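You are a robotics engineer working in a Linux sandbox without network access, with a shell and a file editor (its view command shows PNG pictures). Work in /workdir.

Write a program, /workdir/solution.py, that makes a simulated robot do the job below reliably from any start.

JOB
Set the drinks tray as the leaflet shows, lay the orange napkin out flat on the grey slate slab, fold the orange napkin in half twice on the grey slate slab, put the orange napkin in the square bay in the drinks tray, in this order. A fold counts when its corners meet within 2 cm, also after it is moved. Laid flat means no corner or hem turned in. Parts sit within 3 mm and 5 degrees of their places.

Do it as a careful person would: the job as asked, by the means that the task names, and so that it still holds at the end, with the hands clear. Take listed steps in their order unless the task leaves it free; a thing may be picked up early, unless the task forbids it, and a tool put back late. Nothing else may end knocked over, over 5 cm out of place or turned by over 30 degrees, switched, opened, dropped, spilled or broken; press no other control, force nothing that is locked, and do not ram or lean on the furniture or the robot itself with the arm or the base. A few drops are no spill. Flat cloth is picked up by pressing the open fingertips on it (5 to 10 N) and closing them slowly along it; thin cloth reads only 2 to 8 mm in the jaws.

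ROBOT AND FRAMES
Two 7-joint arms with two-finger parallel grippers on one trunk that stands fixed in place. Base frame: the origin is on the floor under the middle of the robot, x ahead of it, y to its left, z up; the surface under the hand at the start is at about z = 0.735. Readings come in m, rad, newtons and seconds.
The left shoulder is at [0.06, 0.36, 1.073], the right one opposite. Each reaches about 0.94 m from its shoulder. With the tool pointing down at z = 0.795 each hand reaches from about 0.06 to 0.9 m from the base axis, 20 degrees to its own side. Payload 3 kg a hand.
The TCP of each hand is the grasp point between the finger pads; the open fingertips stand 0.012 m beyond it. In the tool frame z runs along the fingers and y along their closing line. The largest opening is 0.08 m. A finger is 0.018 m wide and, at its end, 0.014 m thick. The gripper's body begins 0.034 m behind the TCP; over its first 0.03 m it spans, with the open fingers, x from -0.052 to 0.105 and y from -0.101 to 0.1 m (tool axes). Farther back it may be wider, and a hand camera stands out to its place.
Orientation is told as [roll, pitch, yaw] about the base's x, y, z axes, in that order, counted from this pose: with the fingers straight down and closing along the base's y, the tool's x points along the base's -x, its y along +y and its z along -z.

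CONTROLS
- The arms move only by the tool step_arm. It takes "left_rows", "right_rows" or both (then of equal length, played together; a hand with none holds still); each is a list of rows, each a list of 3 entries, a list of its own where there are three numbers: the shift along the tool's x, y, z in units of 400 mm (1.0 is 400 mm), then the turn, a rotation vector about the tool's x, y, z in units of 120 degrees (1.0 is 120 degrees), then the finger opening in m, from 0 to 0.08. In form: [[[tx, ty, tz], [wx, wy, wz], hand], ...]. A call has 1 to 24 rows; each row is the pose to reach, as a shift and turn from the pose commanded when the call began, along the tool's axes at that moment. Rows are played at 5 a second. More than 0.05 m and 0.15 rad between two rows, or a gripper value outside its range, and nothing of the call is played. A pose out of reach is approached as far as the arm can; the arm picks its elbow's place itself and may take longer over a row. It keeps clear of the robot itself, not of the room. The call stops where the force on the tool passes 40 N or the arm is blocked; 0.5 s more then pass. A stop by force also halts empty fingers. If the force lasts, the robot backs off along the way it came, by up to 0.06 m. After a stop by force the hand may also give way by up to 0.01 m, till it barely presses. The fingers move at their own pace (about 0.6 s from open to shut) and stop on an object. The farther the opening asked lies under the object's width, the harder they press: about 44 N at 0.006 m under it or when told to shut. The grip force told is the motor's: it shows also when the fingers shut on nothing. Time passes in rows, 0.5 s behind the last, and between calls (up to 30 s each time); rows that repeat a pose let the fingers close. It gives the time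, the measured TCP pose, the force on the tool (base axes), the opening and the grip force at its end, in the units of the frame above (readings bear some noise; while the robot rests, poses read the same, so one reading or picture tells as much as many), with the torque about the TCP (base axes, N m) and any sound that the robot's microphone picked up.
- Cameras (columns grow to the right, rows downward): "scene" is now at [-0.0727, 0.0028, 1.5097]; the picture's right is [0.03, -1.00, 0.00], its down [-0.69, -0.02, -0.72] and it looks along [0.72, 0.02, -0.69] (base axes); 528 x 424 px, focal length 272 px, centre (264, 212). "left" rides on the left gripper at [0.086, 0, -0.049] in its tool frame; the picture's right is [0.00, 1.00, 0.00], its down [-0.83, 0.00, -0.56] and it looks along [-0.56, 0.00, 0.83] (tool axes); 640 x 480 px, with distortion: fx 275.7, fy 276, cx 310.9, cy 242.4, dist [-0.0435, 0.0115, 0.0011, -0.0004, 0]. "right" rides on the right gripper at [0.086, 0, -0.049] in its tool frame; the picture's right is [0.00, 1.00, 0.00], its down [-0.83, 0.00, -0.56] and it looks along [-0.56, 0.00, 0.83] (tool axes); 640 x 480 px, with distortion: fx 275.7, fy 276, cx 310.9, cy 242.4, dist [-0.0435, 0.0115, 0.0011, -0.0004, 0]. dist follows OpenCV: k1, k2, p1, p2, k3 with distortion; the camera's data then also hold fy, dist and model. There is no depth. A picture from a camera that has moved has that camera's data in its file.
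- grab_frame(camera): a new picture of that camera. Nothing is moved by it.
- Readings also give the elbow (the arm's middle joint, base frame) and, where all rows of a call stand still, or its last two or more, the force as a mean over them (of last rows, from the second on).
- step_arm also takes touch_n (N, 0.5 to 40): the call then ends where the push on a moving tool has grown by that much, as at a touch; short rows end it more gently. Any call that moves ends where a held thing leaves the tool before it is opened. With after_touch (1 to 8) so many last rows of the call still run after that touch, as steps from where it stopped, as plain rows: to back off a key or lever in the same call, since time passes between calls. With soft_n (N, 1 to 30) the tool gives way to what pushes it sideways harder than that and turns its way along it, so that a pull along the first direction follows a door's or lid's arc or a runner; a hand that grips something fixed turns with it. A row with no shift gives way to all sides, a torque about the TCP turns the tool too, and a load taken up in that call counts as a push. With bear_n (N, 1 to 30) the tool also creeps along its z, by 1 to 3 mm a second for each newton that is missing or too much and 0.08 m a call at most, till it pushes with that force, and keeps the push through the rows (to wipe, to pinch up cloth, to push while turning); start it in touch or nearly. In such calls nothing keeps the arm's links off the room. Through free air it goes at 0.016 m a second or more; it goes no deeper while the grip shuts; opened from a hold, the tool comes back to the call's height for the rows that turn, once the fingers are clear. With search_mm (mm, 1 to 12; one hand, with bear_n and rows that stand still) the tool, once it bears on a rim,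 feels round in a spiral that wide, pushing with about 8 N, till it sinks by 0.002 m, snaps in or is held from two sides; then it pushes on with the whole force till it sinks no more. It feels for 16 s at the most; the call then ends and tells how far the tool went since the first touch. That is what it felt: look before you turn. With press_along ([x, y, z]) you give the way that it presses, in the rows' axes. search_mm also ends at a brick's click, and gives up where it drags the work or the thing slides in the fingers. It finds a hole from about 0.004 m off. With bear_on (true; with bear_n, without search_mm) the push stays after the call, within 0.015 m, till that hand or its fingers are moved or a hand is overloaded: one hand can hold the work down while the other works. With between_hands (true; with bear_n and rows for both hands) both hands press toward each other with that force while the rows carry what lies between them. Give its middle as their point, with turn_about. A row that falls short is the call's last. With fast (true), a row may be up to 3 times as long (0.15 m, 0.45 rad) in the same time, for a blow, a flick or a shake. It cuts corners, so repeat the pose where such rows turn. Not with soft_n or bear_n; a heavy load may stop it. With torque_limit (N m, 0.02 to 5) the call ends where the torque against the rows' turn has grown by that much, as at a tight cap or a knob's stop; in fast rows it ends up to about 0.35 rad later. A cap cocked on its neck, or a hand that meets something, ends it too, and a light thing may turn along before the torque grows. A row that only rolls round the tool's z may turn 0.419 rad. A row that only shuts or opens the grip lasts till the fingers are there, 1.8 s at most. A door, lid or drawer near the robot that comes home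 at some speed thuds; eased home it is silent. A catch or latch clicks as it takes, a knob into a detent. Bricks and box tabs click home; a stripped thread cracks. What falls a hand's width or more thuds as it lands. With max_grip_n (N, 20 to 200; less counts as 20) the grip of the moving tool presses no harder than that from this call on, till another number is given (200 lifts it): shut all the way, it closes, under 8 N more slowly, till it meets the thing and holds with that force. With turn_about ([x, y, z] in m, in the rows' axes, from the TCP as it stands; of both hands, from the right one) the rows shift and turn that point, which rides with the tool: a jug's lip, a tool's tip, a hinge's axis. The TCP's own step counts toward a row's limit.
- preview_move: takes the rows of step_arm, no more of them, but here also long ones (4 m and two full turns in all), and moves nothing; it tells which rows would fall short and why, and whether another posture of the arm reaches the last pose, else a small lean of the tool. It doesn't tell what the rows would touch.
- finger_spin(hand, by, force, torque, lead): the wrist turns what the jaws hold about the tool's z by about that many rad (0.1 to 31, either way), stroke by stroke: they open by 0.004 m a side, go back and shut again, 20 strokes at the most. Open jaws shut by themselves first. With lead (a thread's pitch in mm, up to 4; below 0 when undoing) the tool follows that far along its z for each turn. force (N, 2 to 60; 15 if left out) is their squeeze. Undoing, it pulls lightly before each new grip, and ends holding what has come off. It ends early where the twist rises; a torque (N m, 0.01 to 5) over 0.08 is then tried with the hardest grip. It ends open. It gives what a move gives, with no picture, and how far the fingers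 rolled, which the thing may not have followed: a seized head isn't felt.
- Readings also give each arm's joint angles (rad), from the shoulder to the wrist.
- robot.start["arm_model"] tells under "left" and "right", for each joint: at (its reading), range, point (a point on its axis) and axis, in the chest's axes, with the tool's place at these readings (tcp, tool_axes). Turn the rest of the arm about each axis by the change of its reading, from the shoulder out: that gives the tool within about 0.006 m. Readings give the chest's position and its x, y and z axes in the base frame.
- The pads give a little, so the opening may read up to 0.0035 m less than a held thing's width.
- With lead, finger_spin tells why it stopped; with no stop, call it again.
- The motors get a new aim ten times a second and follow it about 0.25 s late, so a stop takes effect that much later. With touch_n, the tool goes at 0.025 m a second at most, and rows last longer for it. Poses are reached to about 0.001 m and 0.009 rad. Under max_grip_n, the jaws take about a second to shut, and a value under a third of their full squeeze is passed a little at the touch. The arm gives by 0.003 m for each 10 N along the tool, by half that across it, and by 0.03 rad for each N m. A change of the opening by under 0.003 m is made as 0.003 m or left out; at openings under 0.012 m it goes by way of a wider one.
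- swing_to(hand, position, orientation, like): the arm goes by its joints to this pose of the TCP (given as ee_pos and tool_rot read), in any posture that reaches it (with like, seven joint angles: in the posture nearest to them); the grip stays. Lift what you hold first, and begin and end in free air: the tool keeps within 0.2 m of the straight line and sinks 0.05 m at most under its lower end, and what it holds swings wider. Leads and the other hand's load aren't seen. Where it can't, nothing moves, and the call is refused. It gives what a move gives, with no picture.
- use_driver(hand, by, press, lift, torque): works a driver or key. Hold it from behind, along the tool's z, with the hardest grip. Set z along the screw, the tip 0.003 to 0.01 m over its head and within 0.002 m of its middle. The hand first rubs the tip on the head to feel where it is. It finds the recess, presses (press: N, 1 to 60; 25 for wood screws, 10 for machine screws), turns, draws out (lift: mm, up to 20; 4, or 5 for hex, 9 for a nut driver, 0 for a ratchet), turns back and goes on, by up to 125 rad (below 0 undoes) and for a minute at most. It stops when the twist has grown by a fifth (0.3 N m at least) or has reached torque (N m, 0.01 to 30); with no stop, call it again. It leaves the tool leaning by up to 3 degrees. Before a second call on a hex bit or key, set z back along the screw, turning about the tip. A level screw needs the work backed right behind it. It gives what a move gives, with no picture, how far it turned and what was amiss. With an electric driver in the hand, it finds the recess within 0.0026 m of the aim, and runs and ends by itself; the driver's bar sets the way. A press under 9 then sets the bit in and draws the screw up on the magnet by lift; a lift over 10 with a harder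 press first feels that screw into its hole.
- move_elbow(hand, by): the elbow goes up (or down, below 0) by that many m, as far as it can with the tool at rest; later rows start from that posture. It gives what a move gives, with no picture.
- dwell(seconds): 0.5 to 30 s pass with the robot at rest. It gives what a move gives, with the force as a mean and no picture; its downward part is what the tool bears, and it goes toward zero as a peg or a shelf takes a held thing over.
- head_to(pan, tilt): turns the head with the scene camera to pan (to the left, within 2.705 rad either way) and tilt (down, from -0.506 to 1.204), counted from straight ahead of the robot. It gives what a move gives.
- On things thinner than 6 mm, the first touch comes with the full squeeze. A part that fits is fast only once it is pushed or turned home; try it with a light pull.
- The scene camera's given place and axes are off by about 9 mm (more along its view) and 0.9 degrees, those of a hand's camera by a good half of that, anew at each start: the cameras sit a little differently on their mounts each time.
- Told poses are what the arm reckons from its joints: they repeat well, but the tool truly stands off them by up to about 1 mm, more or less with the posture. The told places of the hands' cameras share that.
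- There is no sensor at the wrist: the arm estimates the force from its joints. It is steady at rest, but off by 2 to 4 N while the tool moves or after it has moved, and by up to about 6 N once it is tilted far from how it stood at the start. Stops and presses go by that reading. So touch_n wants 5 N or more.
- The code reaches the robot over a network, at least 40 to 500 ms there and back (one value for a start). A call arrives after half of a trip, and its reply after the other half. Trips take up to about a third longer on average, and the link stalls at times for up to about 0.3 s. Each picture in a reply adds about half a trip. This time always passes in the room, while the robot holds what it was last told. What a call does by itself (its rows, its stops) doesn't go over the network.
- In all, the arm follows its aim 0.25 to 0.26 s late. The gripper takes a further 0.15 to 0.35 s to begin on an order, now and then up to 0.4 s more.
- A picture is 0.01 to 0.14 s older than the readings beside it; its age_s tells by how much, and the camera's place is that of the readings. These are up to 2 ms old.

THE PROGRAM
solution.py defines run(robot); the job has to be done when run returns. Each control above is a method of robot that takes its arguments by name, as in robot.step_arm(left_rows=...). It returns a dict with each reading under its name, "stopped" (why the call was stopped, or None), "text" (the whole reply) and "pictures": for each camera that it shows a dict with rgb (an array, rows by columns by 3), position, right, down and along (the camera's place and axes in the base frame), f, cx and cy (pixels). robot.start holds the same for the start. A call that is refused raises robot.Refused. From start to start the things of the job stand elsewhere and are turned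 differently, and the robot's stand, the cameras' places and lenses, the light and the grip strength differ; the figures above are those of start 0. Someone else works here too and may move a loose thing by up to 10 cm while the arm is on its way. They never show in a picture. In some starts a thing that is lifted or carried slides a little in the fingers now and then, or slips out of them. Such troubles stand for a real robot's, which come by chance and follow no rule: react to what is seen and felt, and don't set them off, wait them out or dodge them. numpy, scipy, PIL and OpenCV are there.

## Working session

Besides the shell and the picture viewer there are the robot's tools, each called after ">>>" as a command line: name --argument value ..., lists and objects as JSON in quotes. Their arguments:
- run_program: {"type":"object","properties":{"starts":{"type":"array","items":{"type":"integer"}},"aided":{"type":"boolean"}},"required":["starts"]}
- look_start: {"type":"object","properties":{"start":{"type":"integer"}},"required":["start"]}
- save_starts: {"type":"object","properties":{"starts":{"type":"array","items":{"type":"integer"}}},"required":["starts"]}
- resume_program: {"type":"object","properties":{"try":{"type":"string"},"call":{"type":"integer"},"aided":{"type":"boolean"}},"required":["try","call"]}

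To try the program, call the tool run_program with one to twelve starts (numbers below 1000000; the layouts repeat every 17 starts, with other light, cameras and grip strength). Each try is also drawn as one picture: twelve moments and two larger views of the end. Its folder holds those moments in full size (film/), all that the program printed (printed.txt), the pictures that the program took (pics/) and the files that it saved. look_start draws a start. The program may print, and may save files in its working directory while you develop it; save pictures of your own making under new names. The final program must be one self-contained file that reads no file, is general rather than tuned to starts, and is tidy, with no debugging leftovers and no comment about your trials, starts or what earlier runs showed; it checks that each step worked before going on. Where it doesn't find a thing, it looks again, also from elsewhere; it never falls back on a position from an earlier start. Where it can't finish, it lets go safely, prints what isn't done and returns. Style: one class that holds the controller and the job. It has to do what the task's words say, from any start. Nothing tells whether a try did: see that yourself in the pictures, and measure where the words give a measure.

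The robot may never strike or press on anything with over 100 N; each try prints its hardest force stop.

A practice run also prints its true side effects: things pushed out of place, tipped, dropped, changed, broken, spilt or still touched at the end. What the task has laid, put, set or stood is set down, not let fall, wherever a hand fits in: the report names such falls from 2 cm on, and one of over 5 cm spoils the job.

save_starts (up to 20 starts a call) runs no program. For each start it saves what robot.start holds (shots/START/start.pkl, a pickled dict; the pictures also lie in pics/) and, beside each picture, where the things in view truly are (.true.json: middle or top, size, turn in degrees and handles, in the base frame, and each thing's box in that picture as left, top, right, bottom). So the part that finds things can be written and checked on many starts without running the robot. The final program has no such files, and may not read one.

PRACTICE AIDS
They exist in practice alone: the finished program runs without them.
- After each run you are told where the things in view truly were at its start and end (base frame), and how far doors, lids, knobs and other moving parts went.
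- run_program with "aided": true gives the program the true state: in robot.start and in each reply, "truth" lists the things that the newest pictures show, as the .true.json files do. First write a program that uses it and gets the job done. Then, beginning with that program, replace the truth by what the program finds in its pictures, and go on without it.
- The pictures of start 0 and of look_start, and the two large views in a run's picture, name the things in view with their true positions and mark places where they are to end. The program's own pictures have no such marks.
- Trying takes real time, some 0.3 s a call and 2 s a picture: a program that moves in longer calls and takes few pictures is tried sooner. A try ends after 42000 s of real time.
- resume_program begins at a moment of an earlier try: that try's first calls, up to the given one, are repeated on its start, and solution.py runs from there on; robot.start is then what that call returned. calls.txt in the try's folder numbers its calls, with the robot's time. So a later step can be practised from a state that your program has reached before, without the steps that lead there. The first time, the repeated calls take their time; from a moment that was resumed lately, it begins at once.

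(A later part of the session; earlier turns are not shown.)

>>> run_program --starts '[142,143,144,145,146,147,148,149,150,151,152,153]' --aided true

```text
start 142: the program ran to its end; ended at 1296 s after 600 calls; force stops 0; side effects: aperitif glass1 broken; picture: runs/049_start142/film.png
truly, at the start (base frame, m): walnut drinks tray middle [0.784, 0.026, 0.746], turned 84.0 degrees; walnut wine decanter middle [0.866, -0.254, 0.799], turned -49.0 degrees; amber glass stopper middle [0.676, -0.226, 0.754], turned -113.0 degrees; green liqueur glass middle [0.597, 0.161, 0.762], turned -55.0 degrees; green liqueur glass middle [0.536, 0.058, 0.762], turned -69.0 degrees; green liqueur glass middle [0.607, 0.055, 0.762], turned 174.0 degrees; green liqueur glass middle [0.568, -0.043, 0.762], turned 148.0 degrees; green liqueur glass middle [0.613, -0.131, 0.762], turned -89.0 degrees; green liqueur glass middle [0.587, -0.191, 0.762], turned -71.0 degrees; yellow olive pot middle [0.658, -0.309, 0.759], turned -86.0 degrees; yellow pot lid middle [0.573, -0.287, 0.75], turned -155.0 degrees; orange napkin middle [0.657, 0.37, 0.75], its own corners [[0.692, 0.431, 0.736], [0.697, 0.324, 0.75], [0.679, 0.343, 0.788], [0.585, 0.461, 0.736]], 33% lying open; square bay in the drinks tray top [0.774, -0.069, 0.743], turned 84.0 degrees; wooden stopper ring middle [0.676, -0.226, 0.743], turned -113.0 degrees; green roof middle [0.645, 0.647, 0.759], turned -90.0 degrees; brass acorn cap middle [0.785, 0.565, 0.747], turned -90.0 degrees
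truly, at the end (base frame, m): walnut drinks tray middle [0.784, 0.026, 0.746], turned 84.0 degrees; walnut wine decanter middle [0.744, 0.066, 0.807], turned -40.0 degrees; amber glass stopper middle [0.744, 0.067, 0.875], turned -76.0 degrees; green liqueur glass middle [0.798, 0.132, 0.77], turned -85.0 degrees; green liqueur glass middle [8.569, 10.604, -59.981], turned -58.0 degrees; green liqueur glass middle [0.732, 0.138, 0.77], turned -179.0 degrees; green liqueur glass middle [0.802, 0.187, 0.77], turned 171.0 degrees; green liqueur glass middle [0.867, 0.18, 0.77], turned -96.0 degrees; green liqueur glass middle [0.86, 0.124, 0.77], turned -72.0 degrees; yellow olive pot middle [0.838, 0.056, 0.767], turned -93.0 degrees; yellow pot lid middle [0.837, 0.055, 0.799], turned -170.0 degrees; orange napkin middle [0.657, 0.37, 0.75], its own corners [[0.692, 0.431, 0.736], [0.697, 0.324, 0.75], [0.679, 0.343, 0.788], [0.585, 0.461, 0.736]], 33% lying open; grey slate slab top [0.72, 0.363, 0.735], turned 0.0 degrees; square bay in the drinks tray top [0.774, -0.069, 0.743], turned 84.0 degrees; green roof middle [0.645, 0.647, 0.759], turned -90.0 degrees

start 143: the program ran to its end; ended at 1065 s after 457 calls; force stops 0; side effects: none; picture: runs/049_start143/film.png
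truly, at the start (base frame, m): walnut drinks tray middle [0.796, -0.062, 0.746], turned -95.0 degrees; walnut wine decanter middle [0.809, -0.423, 0.799], turned 0.0 degrees; amber glass stopper middle [0.839, -0.353, 0.753], turned 96.0 degrees; green liqueur glass middle [0.626, -0.166, 0.762], turned 102.0 degrees; green liqueur glass middle [0.645, -0.313, 0.762], turned 56.0 degrees; green liqueur glass middle [0.619, 0.042, 0.762], turned -50.0 degrees; green liqueur glass middle [0.562, -0.064, 0.762], turned 146.0 degrees; green liqueur glass middle [0.558, -0.181, 0.762], turned -93.0 degrees; green liqueur glass middle [0.556, -0.262, 0.762], turned 139.0 degrees; yellow olive pot middle [0.721, -0.313, 0.759], turned -95.0 degrees; yellow pot lid middle [0.602, -0.403, 0.75], turned 170.0 degrees; orange napkin middle [0.685, 0.235, 0.756], its own corners [[0.687, 0.289, 0.736], [0.732, 0.204, 0.742], [0.737, 0.234, 0.766], [0.595, 0.302, 0.736]], 26% lying open; square bay in the drinks tray top [0.805, 0.033, 0.743], turned -95.0 degrees
truly, at the end (base frame, m): walnut drinks tray middle [0.796, -0.062, 0.746], turned -95.0 degrees; walnut wine decanter middle [0.839, -0.101, 0.807], turned 24.0 degrees; amber glass stopper middle [0.839, -0.101, 0.874], turned 107.0 degrees; green liqueur glass middle [0.717, -0.218, 0.77], turned 102.0 degrees; green liqueur glass middle [0.845, -0.229, 0.77], turned 56.0 degrees; green liqueur glass middle [0.722, -0.162, 0.77], turned -87.0 degrees; green liqueur glass middle [0.782, -0.224, 0.77], turned 116.0 degrees; green liqueur glass middle [0.786, -0.168, 0.77], turned -94.0 degrees; green liqueur glass middle [0.849, -0.173, 0.77], turned 170.0 degrees; yellow olive pot middle [0.743, -0.093, 0.767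], turned -96.0 degrees; yellow pot lid middle [0.743, -0.094, 0.799], turned 166.0 degrees; orange napkin middle [0.8, 0.028, 0.746], its own corners [[0.738, -0.026, 0.755], [0.724, -0.016, 0.751], [0.732, -0.029, 0.746], [0.731, -0.03, 0.744]], 26% lying open; grey slate slab top [0.72, 0.263, 0.735], turned 0.0 degrees; square bay in the drinks tray top [0.805, 0.033, 0.743], turned -95.0 degrees; small round cheese middle [0.58, 0.692, 0.756], turned 120.0 degrees; green roof middle [0.645, 0.547, 0.759], turned -90.0 degrees

start 144: the program ran to its end; ended at 1051 s after 466 calls; force stops 0; side effects: none; picture: runs/049_start144/film.png
truly, at the start (base frame, m): walnut drinks tray middle [0.793, 0.004, 0.746], turned -88.0 degrees; walnut wine decanter middle [0.907, -0.344, 0.799], turned 169.0 degrees; amber glass stopper middle [0.617, -0.217, 0.753], turned -92.0 degrees; green liqueur glass middle [0.596, 0.097, 0.762], turned -56.0 degrees; green liqueur glass middle [0.628, -0.077, 0.762], turned 160.0 degrees; green liqueur glass middle [0.526, 0.054, 0.762], turned 71.0 degrees; green liqueur glass middle [0.555, -0.261, 0.762], turned -85.0 degrees; green liqueur glass middle [0.55, -0.09, 0.762], turned 7.0 degrees; green liqueur glass middle [0.602, 0.004, 0.762], turned -50.0 degrees; yellow olive pot middle [0.771, -0.268, 0.759], turned -87.0 degrees; yellow pot lid middle [0.692, -0.273, 0.75], turned 161.0 degrees; orange napkin middle [0.647, 0.312, 0.752], its own corners [[0.67, 0.363, 0.736], [0.694, 0.277, 0.736], [0.654, 0.297, 0.772], [0.587, 0.408, 0.736]], 33% lying open; grey slate slab top [0.72, 0.313, 0.735], turned 0.0 degrees; square bay in the drinks tray top [0.789, 0.099, 0.743], turned -88.0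 degrees; brass acorn cap middle [0.785, 0.515, 0.747], turned -90.0 degrees; green roof middle [0.645, 0.597, 0.759], turned -90.0 degrees
truly, at the end (base frame, m): walnut drinks tray middle [0.793, 0.004, 0.746], turned -88.0 degrees; walnut wine decanter middle [0.84, -0.03, 0.807], turned -177.0 degrees; amber glass stopper middle [0.84, -0.03, 0.874], turned 5.0 degrees; green liqueur glass middle [0.8, -0.158, 0.77], turned -79.0 degrees; green liqueur glass middle [0.796, -0.102, 0.77], turned 152.0 degrees; green liqueur glass middle [0.733, -0.105, 0.77], turned 11.0 degrees; green liqueur glass middle [0.861, -0.1, 0.77], turned -85.0 degrees; green liqueur glass middle [0.863, -0.155, 0.77], turned 7.0 degrees; green liqueur glass middle [0.736, -0.161, 0.77], turned -109.0 degrees; yellow olive pot middle [0.744, -0.034, 0.767], turned -96.0 degrees; yellow pot lid middle [0.744, -0.034, 0.799], turned 161.0 degrees; orange napkin middle [0.778, 0.094, 0.747], its own corners [[0.719, 0.032, 0.748], [0.713, 0.028, 0.747], [0.718, 0.029, 0.744], [0.72, 0.031, 0.752]], 25% lying open; grey slate slab top [0.72, 0.313, 0.735], turned 0.0 degrees; square bay in the drinks tray top [0.789, 0.099, 0.743], turned -88.0 degrees; small round cheese middle [0.58, 0.742, 0.756], turned 120.0 degrees; green roof middle [0.645, 0.597, 0.759], turned -90.0 degrees

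start 145: the program ran to its end; ended at 1541 s after 598 calls; force stops 0; side effects: none; picture: runs/049_start145/film.png
truly, at the start (base frame, m): walnut drinks tray middle [0.803, -0.017, 0.746], turned 87.0 degrees; walnut wine decanter middle [0.884, -0.361, 0.799], turned -11.0 degrees; amber glass stopper middle [0.697, -0.4, 0.753], turned -45.0 degrees; green liqueur glass middle [0.561, 0.101, 0.762], turned -4.0 degrees; green liqueur glass middle [0.64, 0.024, 0.762], turned -141.0 degrees; green liqueur glass middle [0.56, -0.046, 0.762], turned -86.0 degrees; green liqueur glass middle [0.599, -0.128, 0.762], turned 152.0 degrees; green liqueur glass middle [0.615, -0.254, 0.762], turned 70.0 degrees; green liqueur glass middle [0.554, -0.198, 0.762], turned -175.0 degrees; yellow olive pot middle [0.65, -0.333, 0.759], turned -87.0 degrees; yellow pot lid middle [0.566, -0.366, 0.75], turned 29.0 degrees; orange napkin middle [0.692, 0.366, 0.75], its own corners [[0.723, 0.416, 0.736], [0.732, 0.325, 0.748], [0.63, 0.233, 0.736], [0.643, 0.466, 0.736]], 40% lying open; grey slate slab top [0.72, 0.313, 0.735], turned 0.0 degrees; square bay in the drinks tray top [0.798, -0.112, 0.743], turned 87.0 degrees; wooden stopper ring middle [0.738, -0.342, 0.743], turned -90.0 degrees
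truly, at the end (base frame, m): walnut drinks tray middle [0.803, -0.017, 0.746], turned 87.0 degrees; walnut wine decanter middle [0.759, 0.021, 0.807], turned -26.0 degrees; amber glass stopper middle [0.759, 0.021, 0.874], turned -114.0 degrees; green liqueur glass middle [0.876, 0.142, 0.77], turned 8.0 degrees; green liqueur glass middle [0.809, 0.088, 0.77], turned -172.0 degrees; green liqueur glass middle [0.812, 0.146, 0.77], turned -56.0 degrees; green liqueur glass middle [0.744, 0.093, 0.77], turned 166.0 degrees; green liqueur glass middle [0.748, 0.148, 0.77], turned 71.0 degrees; green liqueur glass middle [0.874, 0.085, 0.77], turned 171.0 degrees; yellow olive pot middle [0.854, 0.015, 0.767], turned -170.0 degrees; yellow pot lid middle [0.855, 0.015, 0.799], turned -31.0 degrees; orange napkin middle [0.788, -0.115, 0.747], its own corners [[0.722, -0.17, 0.754], [0.721, -0.172, 0.748], [0.715, -0.172, 0.749], [0.722, -0.167, 0.753]], 26% lying open; grey slate slab top [0.72, 0.313, 0.735], turned 0.0 degrees; square bay in the drinks tray top [0.797, -0.112, 0.743], turned 87.0 degrees; small round cheese middle [0.58, 0.742, 0.756], turned 120.0 degrees; green roof middle [0.645, 0.597, 0.759], turned -90.0 degrees

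start 146: the program ran to its end; ended at 1025 s after 441 calls; force stops 0; side effects: none; picture: runs/049_start146/film.png
truly, at the start (base frame, m): walnut drinks tray middle [0.801, -0.05, 0.746], turned -91.0 degrees; walnut wine decanter middle [0.888, -0.373, 0.799], turned 174.0 degrees; amber glass stopper middle [0.852, -0.294, 0.753], turned -105.0 degrees; green liqueur glass middle [0.636, 0.05, 0.762], turned -133.0 degrees; green liqueur glass middle [0.622, -0.015, 0.762], turned -96.0 degrees; green liqueur glass middle [0.533, 0.066, 0.762], turned 41.0 degrees; green liqueur glass middle [0.622, -0.116, 0.762], turned 70.0 degrees; green liqueur glass middle [0.553, -0.155, 0.762], turned 115.0 degrees; green liqueur glass middle [0.907, -0.304, 0.762], turned 174.0 degrees; yellow olive pot middle [0.635, -0.347, 0.759], turned 26.0 degrees; yellow pot lid middle [0.587, -0.241, 0.75], turned 91.0 degrees; orange napkin middle [0.643, 0.247, 0.751], its own corners [[0.661, 0.297, 0.736], [0.706, 0.228, 0.751], [0.694, 0.243, 0.757], [0.561, 0.328, 0.736]], 31% lying open; grey slate slab top [0.72, 0.313, 0.735], turned 0.0 degrees; square bay in the drinks tray top [0.803, 0.045, 0.743], turned -91.0 degrees; wooden stopper ring middle [0.738, -0.342, 0.743], turned -90.0 degrees; brass acorn cap middle [0.785, 0.515, 0.747], turned -90.0 degrees
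truly, at the end (base frame, m): walnut drinks tray middle [0.801, -0.05, 0.746], turned -91.0 degrees; walnut wine decanter middle [0.847, -0.086, 0.807], turned -176.0 degrees; amber glass stopper middle [0.847, -0.086, 0.876], turned -61.0 degrees; green liqueur glass middle [0.734, -0.155, 0.77], turned -178.0 degrees; green liqueur glass middle [0.798, -0.156, 0.77], turned -135.0 degrees; green liqueur glass middle [0.798, -0.212, 0.77], turned 50.0 degrees; green liqueur glass middle [0.86, -0.214, 0.77], turned 63.0 degrees; green liqueur glass middle [0.862, -0.158, 0.77], turned 107.0 degrees; green liqueur glass middle [0.734, -0.211, 0.77], turned 149.0 degrees; yellow olive pot middle [0.75, -0.084, 0.767], turned 19.0 degrees; yellow pot lid middle [0.749, -0.085, 0.799], turned 76.0 degrees; orange napkin middle [0.792, 0.04, 0.747], its own corners [[0.724, -0.01, 0.747], [0.721, -0.017, 0.746], [0.724, -0.022, 0.746], [0.728, -0.013, 0.75]], 27% lying open; grey slate slab top [0.72, 0.313, 0.735], turned 0.0 degrees; square bay in the drinks tray top [0.803, 0.045, 0.743], turned -91.0 degrees; small round cheese middle [0.58, 0.742, 0.756], turned 120.0 degrees; green roof middle [0.645, 0.597, 0.759], turned -90.0 degrees

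start 147: the program ran to its end; ended at 1109 s after 523 calls; force stops 0; side effects: none; picture: runs/049_start147/film.png
truly, at the start (base frame, m): walnut drinks tray middle [0.787, -0.067, 0.746], turned -94.0 degrees; walnut wine decanter middle [0.807, -0.332, 0.799], turned -94.0 degrees; amber glass stopper middle [0.735, -0.323, 0.754], turned -86.0 degrees; green liqueur glass middle [0.598, 0.119, 0.762], turned -100.0 degrees; green liqueur glass middle [0.607, 0.017, 0.762], turned 115.0 degrees; green liqueur glass middle [0.534, 0.018, 0.762], turned 168.0 degrees; green liqueur glass middle [0.569, -0.131, 0.762], turned 104.0 degrees; green liqueur glass middle [0.534, -0.219, 0.762], turned -2.0 degrees; green liqueur glass middle [0.604, -0.21, 0.762], turned -153.0 degrees; yellow olive pot middle [0.67, -0.368, 0.759], turned -89.0 degrees; yellow pot lid middle [0.58, -0.338, 0.75], turned -36.0 degrees; orange napkin middle [0.685, 0.237, 0.75], its own corners [[0.693, 0.295, 0.736], [0.732, 0.222, 0.738], [0.739, 0.235, 0.761], [0.588, 0.304, 0.736]], 30% lying open; grey slate slab top [0.72, 0.313, 0.735], turned 0.0 degrees; square bay in the drinks tray top [0.793, 0.028, 0.743], turned -94.0 degrees; wooden stopper ring middle [0.735, -0.323, 0.743], turned -86.0 degrees
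truly, at the end (base frame, m): walnut drinks tray middle [0.786, -0.067, 0.746], turned -94.0 degrees; walnut wine decanter middle [0.83, -0.106, 0.807], turned -70.0 degrees; amber glass stopper middle [0.83, -0.106, 0.875], turned 9.0 degrees; green liqueur glass middle [0.775, -0.229, 0.77], turned -145.0 degrees; green liqueur glass middle [0.716, -0.168, 0.77], turned 123.0 degrees; green liqueur glass middle [0.711, -0.224, 0.77], turned 131.0 degrees; green liqueur glass middle [0.78, -0.173, 0.77], turned 97.0 degrees; green liqueur glass middle [0.843, -0.178, 0.77], turned 8.0 degrees; green liqueur glass middle [0.838, -0.233, 0.77], turned -176.0 degrees; yellow olive pot middle [0.734, -0.099, 0.767], turned -97.0 degrees; yellow pot lid middle [0.734, -0.1, 0.799], turned -43.0 degrees; orange napkin middle [0.776, 0.023, 0.748], its own corners [[0.708, -0.034, 0.753], [0.704, -0.021, 0.761], [0.721, -0.029, 0.767], [0.707, -0.03, 0.744]], 26% lying open; grey slate slab top [0.72, 0.313, 0.735], turned 0.0 degrees; square bay in the drinks tray top [0.793, 0.028, 0.743], turned -94.0 degrees; small round cheese middle [0.58, 0.742, 0.756], turned 120.0 degrees; green roof middle [0.645, 0.597, 0.759], turned -90.0 degrees

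start 148: the program ran to its end; ended at 953 s after 447 calls; force stops 0; side effects: none; picture: runs/049_start148/film.png
truly, at the start (base frame, m): walnut drinks tray middle [0.757, -0.132, 0.746], turned -91.0 degrees; walnut wine decanter middle [0.906, -0.432, 0.799], turned -146.0 degrees; amber glass stopper middle [0.808, -0.366, 0.754], turned -91.0 degrees; green liqueur glass middle [0.605, -0.034, 0.762], turned -47.0 degrees; green liqueur glass middle [0.536, -0.023, 0.762], turned 109.0 degrees; green liqueur glass middle [0.569, -0.122, 0.762], turned -4.0 degrees; green liqueur glass middle [0.565, -0.214, 0.762], turned 117.0 degrees; green liqueur glass middle [0.606, -0.292, 0.762], turned -87.0 degrees; green liqueur glass middle [0.655, -0.38, 0.762], turned -109.0 degrees; yellow olive pot middle [0.652, -0.459, 0.759], turned -99.0 degrees; yellow pot lid middle [0.569, -0.412, 0.75], turned -89.0 degrees; orange napkin middle [0.728, 0.174, 0.75], its own corners [[0.736, 0.236, 0.736], [0.811, 0.16, 0.736], [0.711, 0.05, 0.759], [0.628, 0.253, 0.736]], 42% lying open; grey slate slab top [0.72, 0.213, 0.735], turned 0.0 degrees; square bay in the drinks tray top [0.759, -0.037, 0.743], turned -91.0 degrees; brass acorn cap middle [0.785, 0.415, 0.747], turned -90.0 degrees; green roof middle [0.645, 0.497, 0.759], turned -90.0 degrees
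truly, at the end (base frame, m): walnut drinks tray middle [0.757, -0.132, 0.746], turned -91.0 degrees; walnut wine decanter middle [0.802, -0.169, 0.807], turned -152.0 degrees; amber glass stopper middle [0.802, -0.169, 0.875], turned -85.0 degrees; green liqueur glass middle [0.69, -0.237, 0.77], turned -25.0 degrees; green liqueur glass middle [0.69, -0.293, 0.77], turned 152.0 degrees; green liqueur glass middle [0.754, -0.294, 0.77], turned 14.0 degrees; green liqueur glass middle [0.817, -0.296, 0.77], turned 118.0 degrees; green liqueur glass middle [0.755, -0.239, 0.77], turned -50.0 degrees; green liqueur glass middle [0.818, -0.24, 0.77], turned -116.0 degrees; yellow olive pot middle [0.705, -0.167, 0.767], turned -114.0 degrees; yellow pot lid middle [0.706, -0.167, 0.799], turned -98.0 degrees; orange napkin middle [0.753, -0.041, 0.746], its own corners [[0.683, -0.096, 0.745], [0.684, -0.101, 0.744], [0.693, -0.102, 0.748], [0.685, -0.099, 0.746]], 26% lying open; grey slate slab top [0.72, 0.213, 0.735], turned 0.0 degrees; square bay in the drinks tray top [0.759, -0.037, 0.743], turned -91.0 degrees; small round cheese middle [0.58, 0.642, 0.756], turned 120.0 degrees; small round cheese middle [0.58, 0.712, 0.756], turned 50.0 degrees

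start 149: the program ran to its end; ended at 989 s after 383 calls; force stops 0; side effects: orange napkin on the floor; picture: runs/049_start149/film.png
truly, at the start (base frame, m): walnut drinks tray middle [0.799, -0.103, 0.746], turned 92.0 degrees; walnut wine decanter middle [0.841, -0.406, 0.799], turned 28.0 degrees; amber glass stopper middle [0.753, -0.501, 0.753], turned 50.0 degrees; green liqueur glass middle [0.538, -0.016, 0.762], turned -107.0 degrees; green liqueur glass middle [0.645, -0.248, 0.762], turned 76.0 degrees; green liqueur glass middle [0.616, 0.008, 0.762], turned -79.0 degrees; green liqueur glass middle [0.645, -0.137, 0.762], turned 66.0 degrees; green liqueur glass middle [0.723, -0.357, 0.762], turned -143.0 degrees; green liqueur glass middle [0.614, -0.384, 0.762], turned 167.0 degrees; yellow olive pot middle [0.558, -0.459, 0.759], turned -83.0 degrees; yellow pot lid middle [0.526, -0.315, 0.75], turned -26.0 degrees; orange napkin middle [0.731, 0.203, 0.749], its own corners [[0.772, 0.239, 0.736], [0.773, 0.151, 0.753], [0.736, 0.153, 0.74], [0.659, 0.297, 0.737]], 36% lying open; grey slate slab top [0.72, 0.213, 0.735], turned 0.0 degrees; square bay in the drinks tray top [0.802, -0.198, 0.743], turned 92.0 degrees; wooden stopper ring middle [0.738, -0.442, 0.743], turned -90.0 degrees
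truly, at the end (base frame, m): walnut drinks tray middle [0.799, -0.103, 0.746], turned 92.0 degrees; walnut wine decanter middle [0.752, -0.068, 0.807], turned 53.0 degrees; amber glass stopper middle [0.752, -0.068, 0.875], turned 41.0 degrees; green liqueur glass middle [0.859, 0.005, 0.77], turned -100.0 degrees; green liqueur glass middle [0.732, 0.001, 0.77], turned 84.0 degrees; green liqueur glass middle [0.857, 0.062, 0.77], turned -72.0 degrees; green liqueur glass middle [0.796, 0.003, 0.77], turned 115.0 degrees; green liqueur glass middle [0.73, 0.056, 0.77], turned -144.0 degrees; green liqueur glass middle [0.795, 0.06, 0.77], turned -140.0 degrees; yellow olive pot middle [0.848, -0.065, 0.767], turned -128.0 degrees; yellow pot lid middle [0.848, -0.064, 0.799], turned 4.0 degrees; orange napkin middle [0.5, 0.228, 0.008], its own corners [[0.493, 0.058, 0.001], [0.569, 0.28, 0.014], [0.56, 0.384, 0.006], [0.492, 0.169, 0.001]], 39% lying open; grey slate slab top [0.72, 0.213, 0.735], turned 0.0 degrees; square bay in the drinks tray top [0.802, -0.198, 0.743], turned 92.0 degrees; small round cheese middle [0.58, 0.642, 0.756], turned 120.0 degrees; small round cheese middle [0.58, 0.712, 0.756], turned 50.0 degrees

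start 150: the program ran to its end; ended at 1230 s after 585 calls; force stops 0; side effects: aperitif glass2 broken; picture: runs/049_start150/film.png
truly, at the start (base frame, m): walnut drinks tray middle [0.793, -0.068, 0.746], turned -86.0 degrees; walnut wine decanter middle [0.918, -0.332, 0.799], turned 164.0 degrees; amber glass stopper middle [0.844, -0.331, 0.753], turned 90.0 degrees; green liqueur glass middle [0.604, 0.103, 0.762], turned -145.0 degrees; green liqueur glass middle [0.636, -0.005, 0.762], turned 97.0 degrees; green liqueur glass middle [0.538, 0.013, 0.762], turned 127.0 degrees; green liqueur glass middle [0.634, -0.094, 0.762], turned 107.0 degrees; green liqueur glass middle [0.577, -0.184, 0.762], turned 81.0 degrees; green liqueur glass middle [0.563, -0.09, 0.762], turned -43.0 degrees; yellow olive pot middle [0.655, -0.33, 0.759], turned -96.0 degrees; yellow pot lid middle [0.566, -0.291, 0.75], turned -46.0 degrees; orange napkin middle [0.68, 0.356, 0.753], its own corners [[0.709, 0.403, 0.736], [0.736, 0.315, 0.746], [0.737, 0.331, 0.743], [0.625, 0.449, 0.736]], 27% lying open; grey slate slab top [0.72, 0.313, 0.735], turned 0.0 degrees; square bay in the drinks tray top [0.786, 0.026, 0.743], turned -86.0 degrees; wooden stopper ring middle [0.738, -0.342, 0.743], turned -90.0 degrees; brass acorn cap middle [0.785, 0.515, 0.747], turned -90.0 degrees
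truly, at the end (base frame, m): walnut drinks tray middle [0.793, -0.068, 0.746], turned -86.0 degrees; walnut wine decanter middle [0.841, -0.101, 0.807], turned 157.0 degrees; amber glass stopper middle [0.842, -0.101, 0.875], turned 104.0 degrees; green liqueur glass middle [0.868, -0.226, 0.77], turned -129.0 degrees; green liqueur glass middle [0.735, -0.18, 0.77], turned 127.0 degrees; green liqueur glass middle [9.563, 10.541, -60.022], turned -43.0 degrees; green liqueur glass middle [0.803, -0.231, 0.77], turned 119.0 degrees; green liqueur glass middle [0.865, -0.169, 0.77], turned 82.0 degrees; green liqueur glass middle [0.799, -0.175, 0.77], turned -20.0 degrees; yellow olive pot middle [0.746, -0.108, 0.767], turned -96.0 degrees; yellow pot lid middle [0.746, -0.108, 0.799], turned -38.0 degrees; orange napkin middle [0.68, 0.356, 0.753], its own corners [[0.709, 0.403, 0.736], [0.736, 0.315, 0.746], [0.737, 0.331, 0.743], [0.625, 0.449, 0.736]], 27% lying open; grey slate slab top [0.72, 0.313, 0.735], turned 0.0 degrees; square bay in the drinks tray top [0.786, 0.026, 0.743], turned -86.0 degrees; small round cheese middle [0.58, 0.742, 0.756], turned 120.0 degrees; green roof middle [0.645, 0.597, 0.759], turned -90.0 degrees

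start 151: the program ran to its end; ended at 1114 s after 452 calls; force stops 0; side effects: none; picture: runs/049_start151/film.png
truly, at the start (base frame, m): walnut drinks tray middle [0.781, -0.096, 0.746], turned -87.0 degrees; walnut wine decanter middle [0.86, -0.349, 0.799], turned -13.0 degrees; amber glass stopper middle [0.753, -0.334, 0.754], turned -82.0 degrees; green liqueur glass middle [0.55, 0.077, 0.762], turned 142.0 degrees; green liqueur glass middle [0.624, -0.284, 0.762], turned 11.0 degrees; green liqueur glass middle [0.561, -0.024, 0.762], turned -105.0 degrees; green liqueur glass middle [0.577, -0.103, 0.762], turned 87.0 degrees; green liqueur glass middle [0.558, -0.167, 0.762], turned -171.0 degrees; green liqueur glass middle [0.555, -0.288, 0.762], turned -122.0 degrees; yellow olive pot middle [0.666, -0.362, 0.759], turned -89.0 degrees; yellow pot lid middle [0.569, -0.383, 0.75], turned 128.0 degrees; orange napkin middle [0.693, 0.332, 0.75], its own corners [[0.708, 0.388, 0.736], [0.747, 0.304, 0.738], [0.74, 0.32, 0.769], [0.608, 0.416, 0.736]], 32% lying open; grey slate slab top [0.72, 0.313, 0.735], turned 0.0 degrees; square bay in the drinks tray top [0.776, -0.001, 0.743], turned -87.0 degrees; wooden stopper ring middle [0.753, -0.334, 0.743], turned -82.0 degrees
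truly, at the end (base frame, m): walnut drinks tray middle [0.781, -0.096, 0.746], turned -87.0 degrees; walnut wine decanter middle [0.829, -0.13, 0.807], turned 9.0 degrees; amber glass stopper middle [0.829, -0.13, 0.875], turned -14.0 degrees; green liqueur glass middle [0.852, -0.256, 0.77], turned 156.0 degrees; green liqueur glass middle [0.788, -0.258, 0.77], turned 11.0 degrees; green liqueur glass middle [0.721, -0.206, 0.77], turned -142.0 degrees; green liqueur glass middle [0.724, -0.261, 0.77], turned 86.0 degrees; green liqueur glass middle [0.785, -0.202, 0.77], turned -178.0 degrees; green liqueur glass middle [0.849, -0.2, 0.77], turned -98.0 degrees; yellow olive pot middle [0.733, -0.135, 0.767], turned -127.0 degrees; yellow pot lid middle [0.733, -0.135, 0.799], turned 120.0 degrees; orange napkin middle [0.769, -0.006, 0.746], its own corners [[0.714, -0.068, 0.755], [0.707, -0.07, 0.752], [0.705, -0.068, 0.753], [0.707, -0.069, 0.753]], 26% lying open; grey slate slab top [0.72, 0.313, 0.735], turned 0.0 degrees; square bay in the drinks tray top [0.776, -0.001, 0.743], turned -87.0 degrees; small round cheese middle [0.58, 0.742, 0.756], turned 120.0 degrees; green roof middle [0.645, 0.597, 0.759], turned -90.0 degrees

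start 152: the program ran to its end; ended at 1115 s after 486 calls; force stops 0; side effects: none; picture: runs/049_start152/film.png
truly, at the start (base frame, m): walnut drinks tray middle [0.787, -0.064, 0.746], turned -86.0 degrees; walnut wine decanter middle [0.815, -0.323, 0.799], turned -10.0 degrees; green liqueur glass middle [0.595, 0.117, 0.762], turned -90.0 degrees; green liqueur glass middle [0.606, 0.052, 0.762], turned 85.0 degrees; green liqueur glass middle [0.618, -0.01, 0.762], turned 125.0 degrees; green liqueur glass middle [0.583, -0.085, 0.762], turned -84.0 degrees; green liqueur glass middle [0.624, -0.2, 0.762], turned 56.0 degrees; green liqueur glass middle [0.56, -0.296, 0.762], turned -47.0 degrees; yellow olive pot middle [0.662, -0.349, 0.759], turned -81.0 degrees; yellow pot lid middle [0.577, -0.382, 0.75], turned -60.0 degrees; orange napkin middle [0.665, 0.297, 0.751], its own corners [[0.682, 0.332, 0.736], [0.73, 0.276, 0.747], [0.708, 0.279, 0.769], [0.584, 0.379, 0.736]], 30% lying open; grey slate slab top [0.72, 0.313, 0.735], turned 0.0 degrees; square bay in the drinks tray top [0.781, 0.031, 0.743], turned -86.0 degrees; wooden stopper ring middle [0.738, -0.342, 0.743], turned -90.0 degrees; green roof middle [0.645, 0.597, 0.759], turned -90.0 degrees; brass acorn cap middle [0.785, 0.515, 0.747], turned -90.0 degrees
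truly, at the end (base frame, m): walnut drinks tray middle [0.787, -0.064, 0.746], turned -86.0 degrees; walnut wine decanter middle [0.836, -0.096, 0.807], turned 5.0 degrees; amber glass stopper middle [0.836, -0.096, 0.875], turned 66.0 degrees; green liqueur glass middle [0.863, -0.222, 0.77], turned -75.0 degrees; green liqueur glass middle [0.73, -0.174, 0.77], turned 48.0 degrees; green liqueur glass middle [0.733, -0.23, 0.77], turned 95.0 degrees; green liqueur glass middle [0.797, -0.226, 0.77], turned -92.0 degrees; green liqueur glass middle [0.793, -0.171, 0.77], turned 56.0 degrees; green liqueur glass middle [0.858, -0.166, 0.77], turned -40.0 degrees; yellow olive pot middle [0.74, -0.104, 0.767], turned -59.0 degrees; yellow pot lid middle [0.74, -0.104, 0.799], turned -60.0 degrees; orange napkin middle [0.773, 0.024, 0.746], its own corners [[0.709, -0.038, 0.746], [0.707, -0.041, 0.745], [0.712, -0.039, 0.744], [0.714, -0.038, 0.749]], 27% lying open; grey slate slab top [0.72, 0.313, 0.735], turned 0.0 degrees; square bay in the drinks tray top [0.781, 0.031, 0.743], turned -86.0 degrees; small round cheese middle [0.58, 0.742, 0.756], turned 120.0 degrees; green roof middle [0.645, 0.597, 0.759], turned -90.0 degrees

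start 153: the program ran to its end; ended at 1049 s after 448 calls; force stops 0; side effects: none; picture: runs/049_start153/film.png
truly, at the start (base frame, m): walnut drinks tray middle [0.782, -0.018, 0.746], turned 80.0 degrees; walnut wine decanter middle [0.858, -0.311, 0.799], turned -165.0 degrees; amber glass stopper middle [0.745, -0.262, 0.753], turned -100.0 degrees; green liqueur glass middle [0.532, -0.031, 0.762], turned 97.0 degrees; green liqueur glass middle [0.566, 0.134, 0.762], turned 172.0 degrees; green liqueur glass middle [0.595, -0.088, 0.762], turned -99.0 degrees; green liqueur glass middle [0.598, -0.011, 0.762], turned 92.0 degrees; green liqueur glass middle [0.544, -0.296, 0.762], turned -6.0 degrees; green liqueur glass middle [0.606, -0.21, 0.762], turned -73.0 degrees; yellow olive pot middle [0.63, -0.286, 0.759], turned 2.0 degrees; yellow pot lid middle [0.574, -0.374, 0.75], turned -114.0 degrees; orange napkin middle [0.7, 0.343, 0.751], its own corners [[0.73, 0.403, 0.736], [0.717, 0.276, 0.736], [0.732, 0.311, 0.766], [0.619, 0.429, 0.736]], 31% lying open; grey slate slab top [0.72, 0.313, 0.735], turned 0.0 degrees; square bay in the drinks tray top [0.765, -0.111, 0.743], turned 80.0 degrees; wooden stopper ring middle [0.738, -0.342, 0.743], turned -90.0 degrees; green roof middle [0.645, 0.597, 0.759], turned -90.0 degrees
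truly, at the end (base frame, m): walnut drinks tray middle [0.781, -0.018, 0.746], turned 80.0 degrees; walnut wine decanter middle [0.742, 0.025, 0.807], turned 172.0 degrees; amber glass stopper middle [0.742, 0.025, 0.874], turned -32.0 degrees; green liqueur glass middle [0.863, 0.076, 0.77], turned 82.0 degrees; green liqueur glass middle [0.871, 0.132, 0.77], turned 180.0 degrees; green liqueur glass middle [0.8, 0.086, 0.77], turned -115.0 degrees; green liqueur glass middle [0.808, 0.142, 0.77], turned 143.0 degrees; green liqueur glass middle [0.745, 0.152, 0.77], turned -15.0 degrees; green liqueur glass middle [0.736, 0.098, 0.77], turned -21.0 degrees; yellow olive pot middle [0.838, 0.008, 0.767], turned 47.0 degrees; yellow pot lid middle [0.839, 0.008, 0.799], turned 171.0 degrees; orange napkin middle [0.758, -0.117, 0.748], its own corners [[0.68, -0.142, 0.744], [0.678, -0.159, 0.747], [0.676, -0.153, 0.747], [0.683, -0.159, 0.751]], 26% lying open; grey slate slab top [0.72, 0.313, 0.735], turned 0.0 degrees; square bay in the drinks tray top [0.765, -0.111, 0.743], turned 80.0 degrees; small round cheese middle [0.58, 0.742, 0.756], turned 120.0 degrees; green roof middle [0.645, 0.597, 0.759], turned -90.0 degrees
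```

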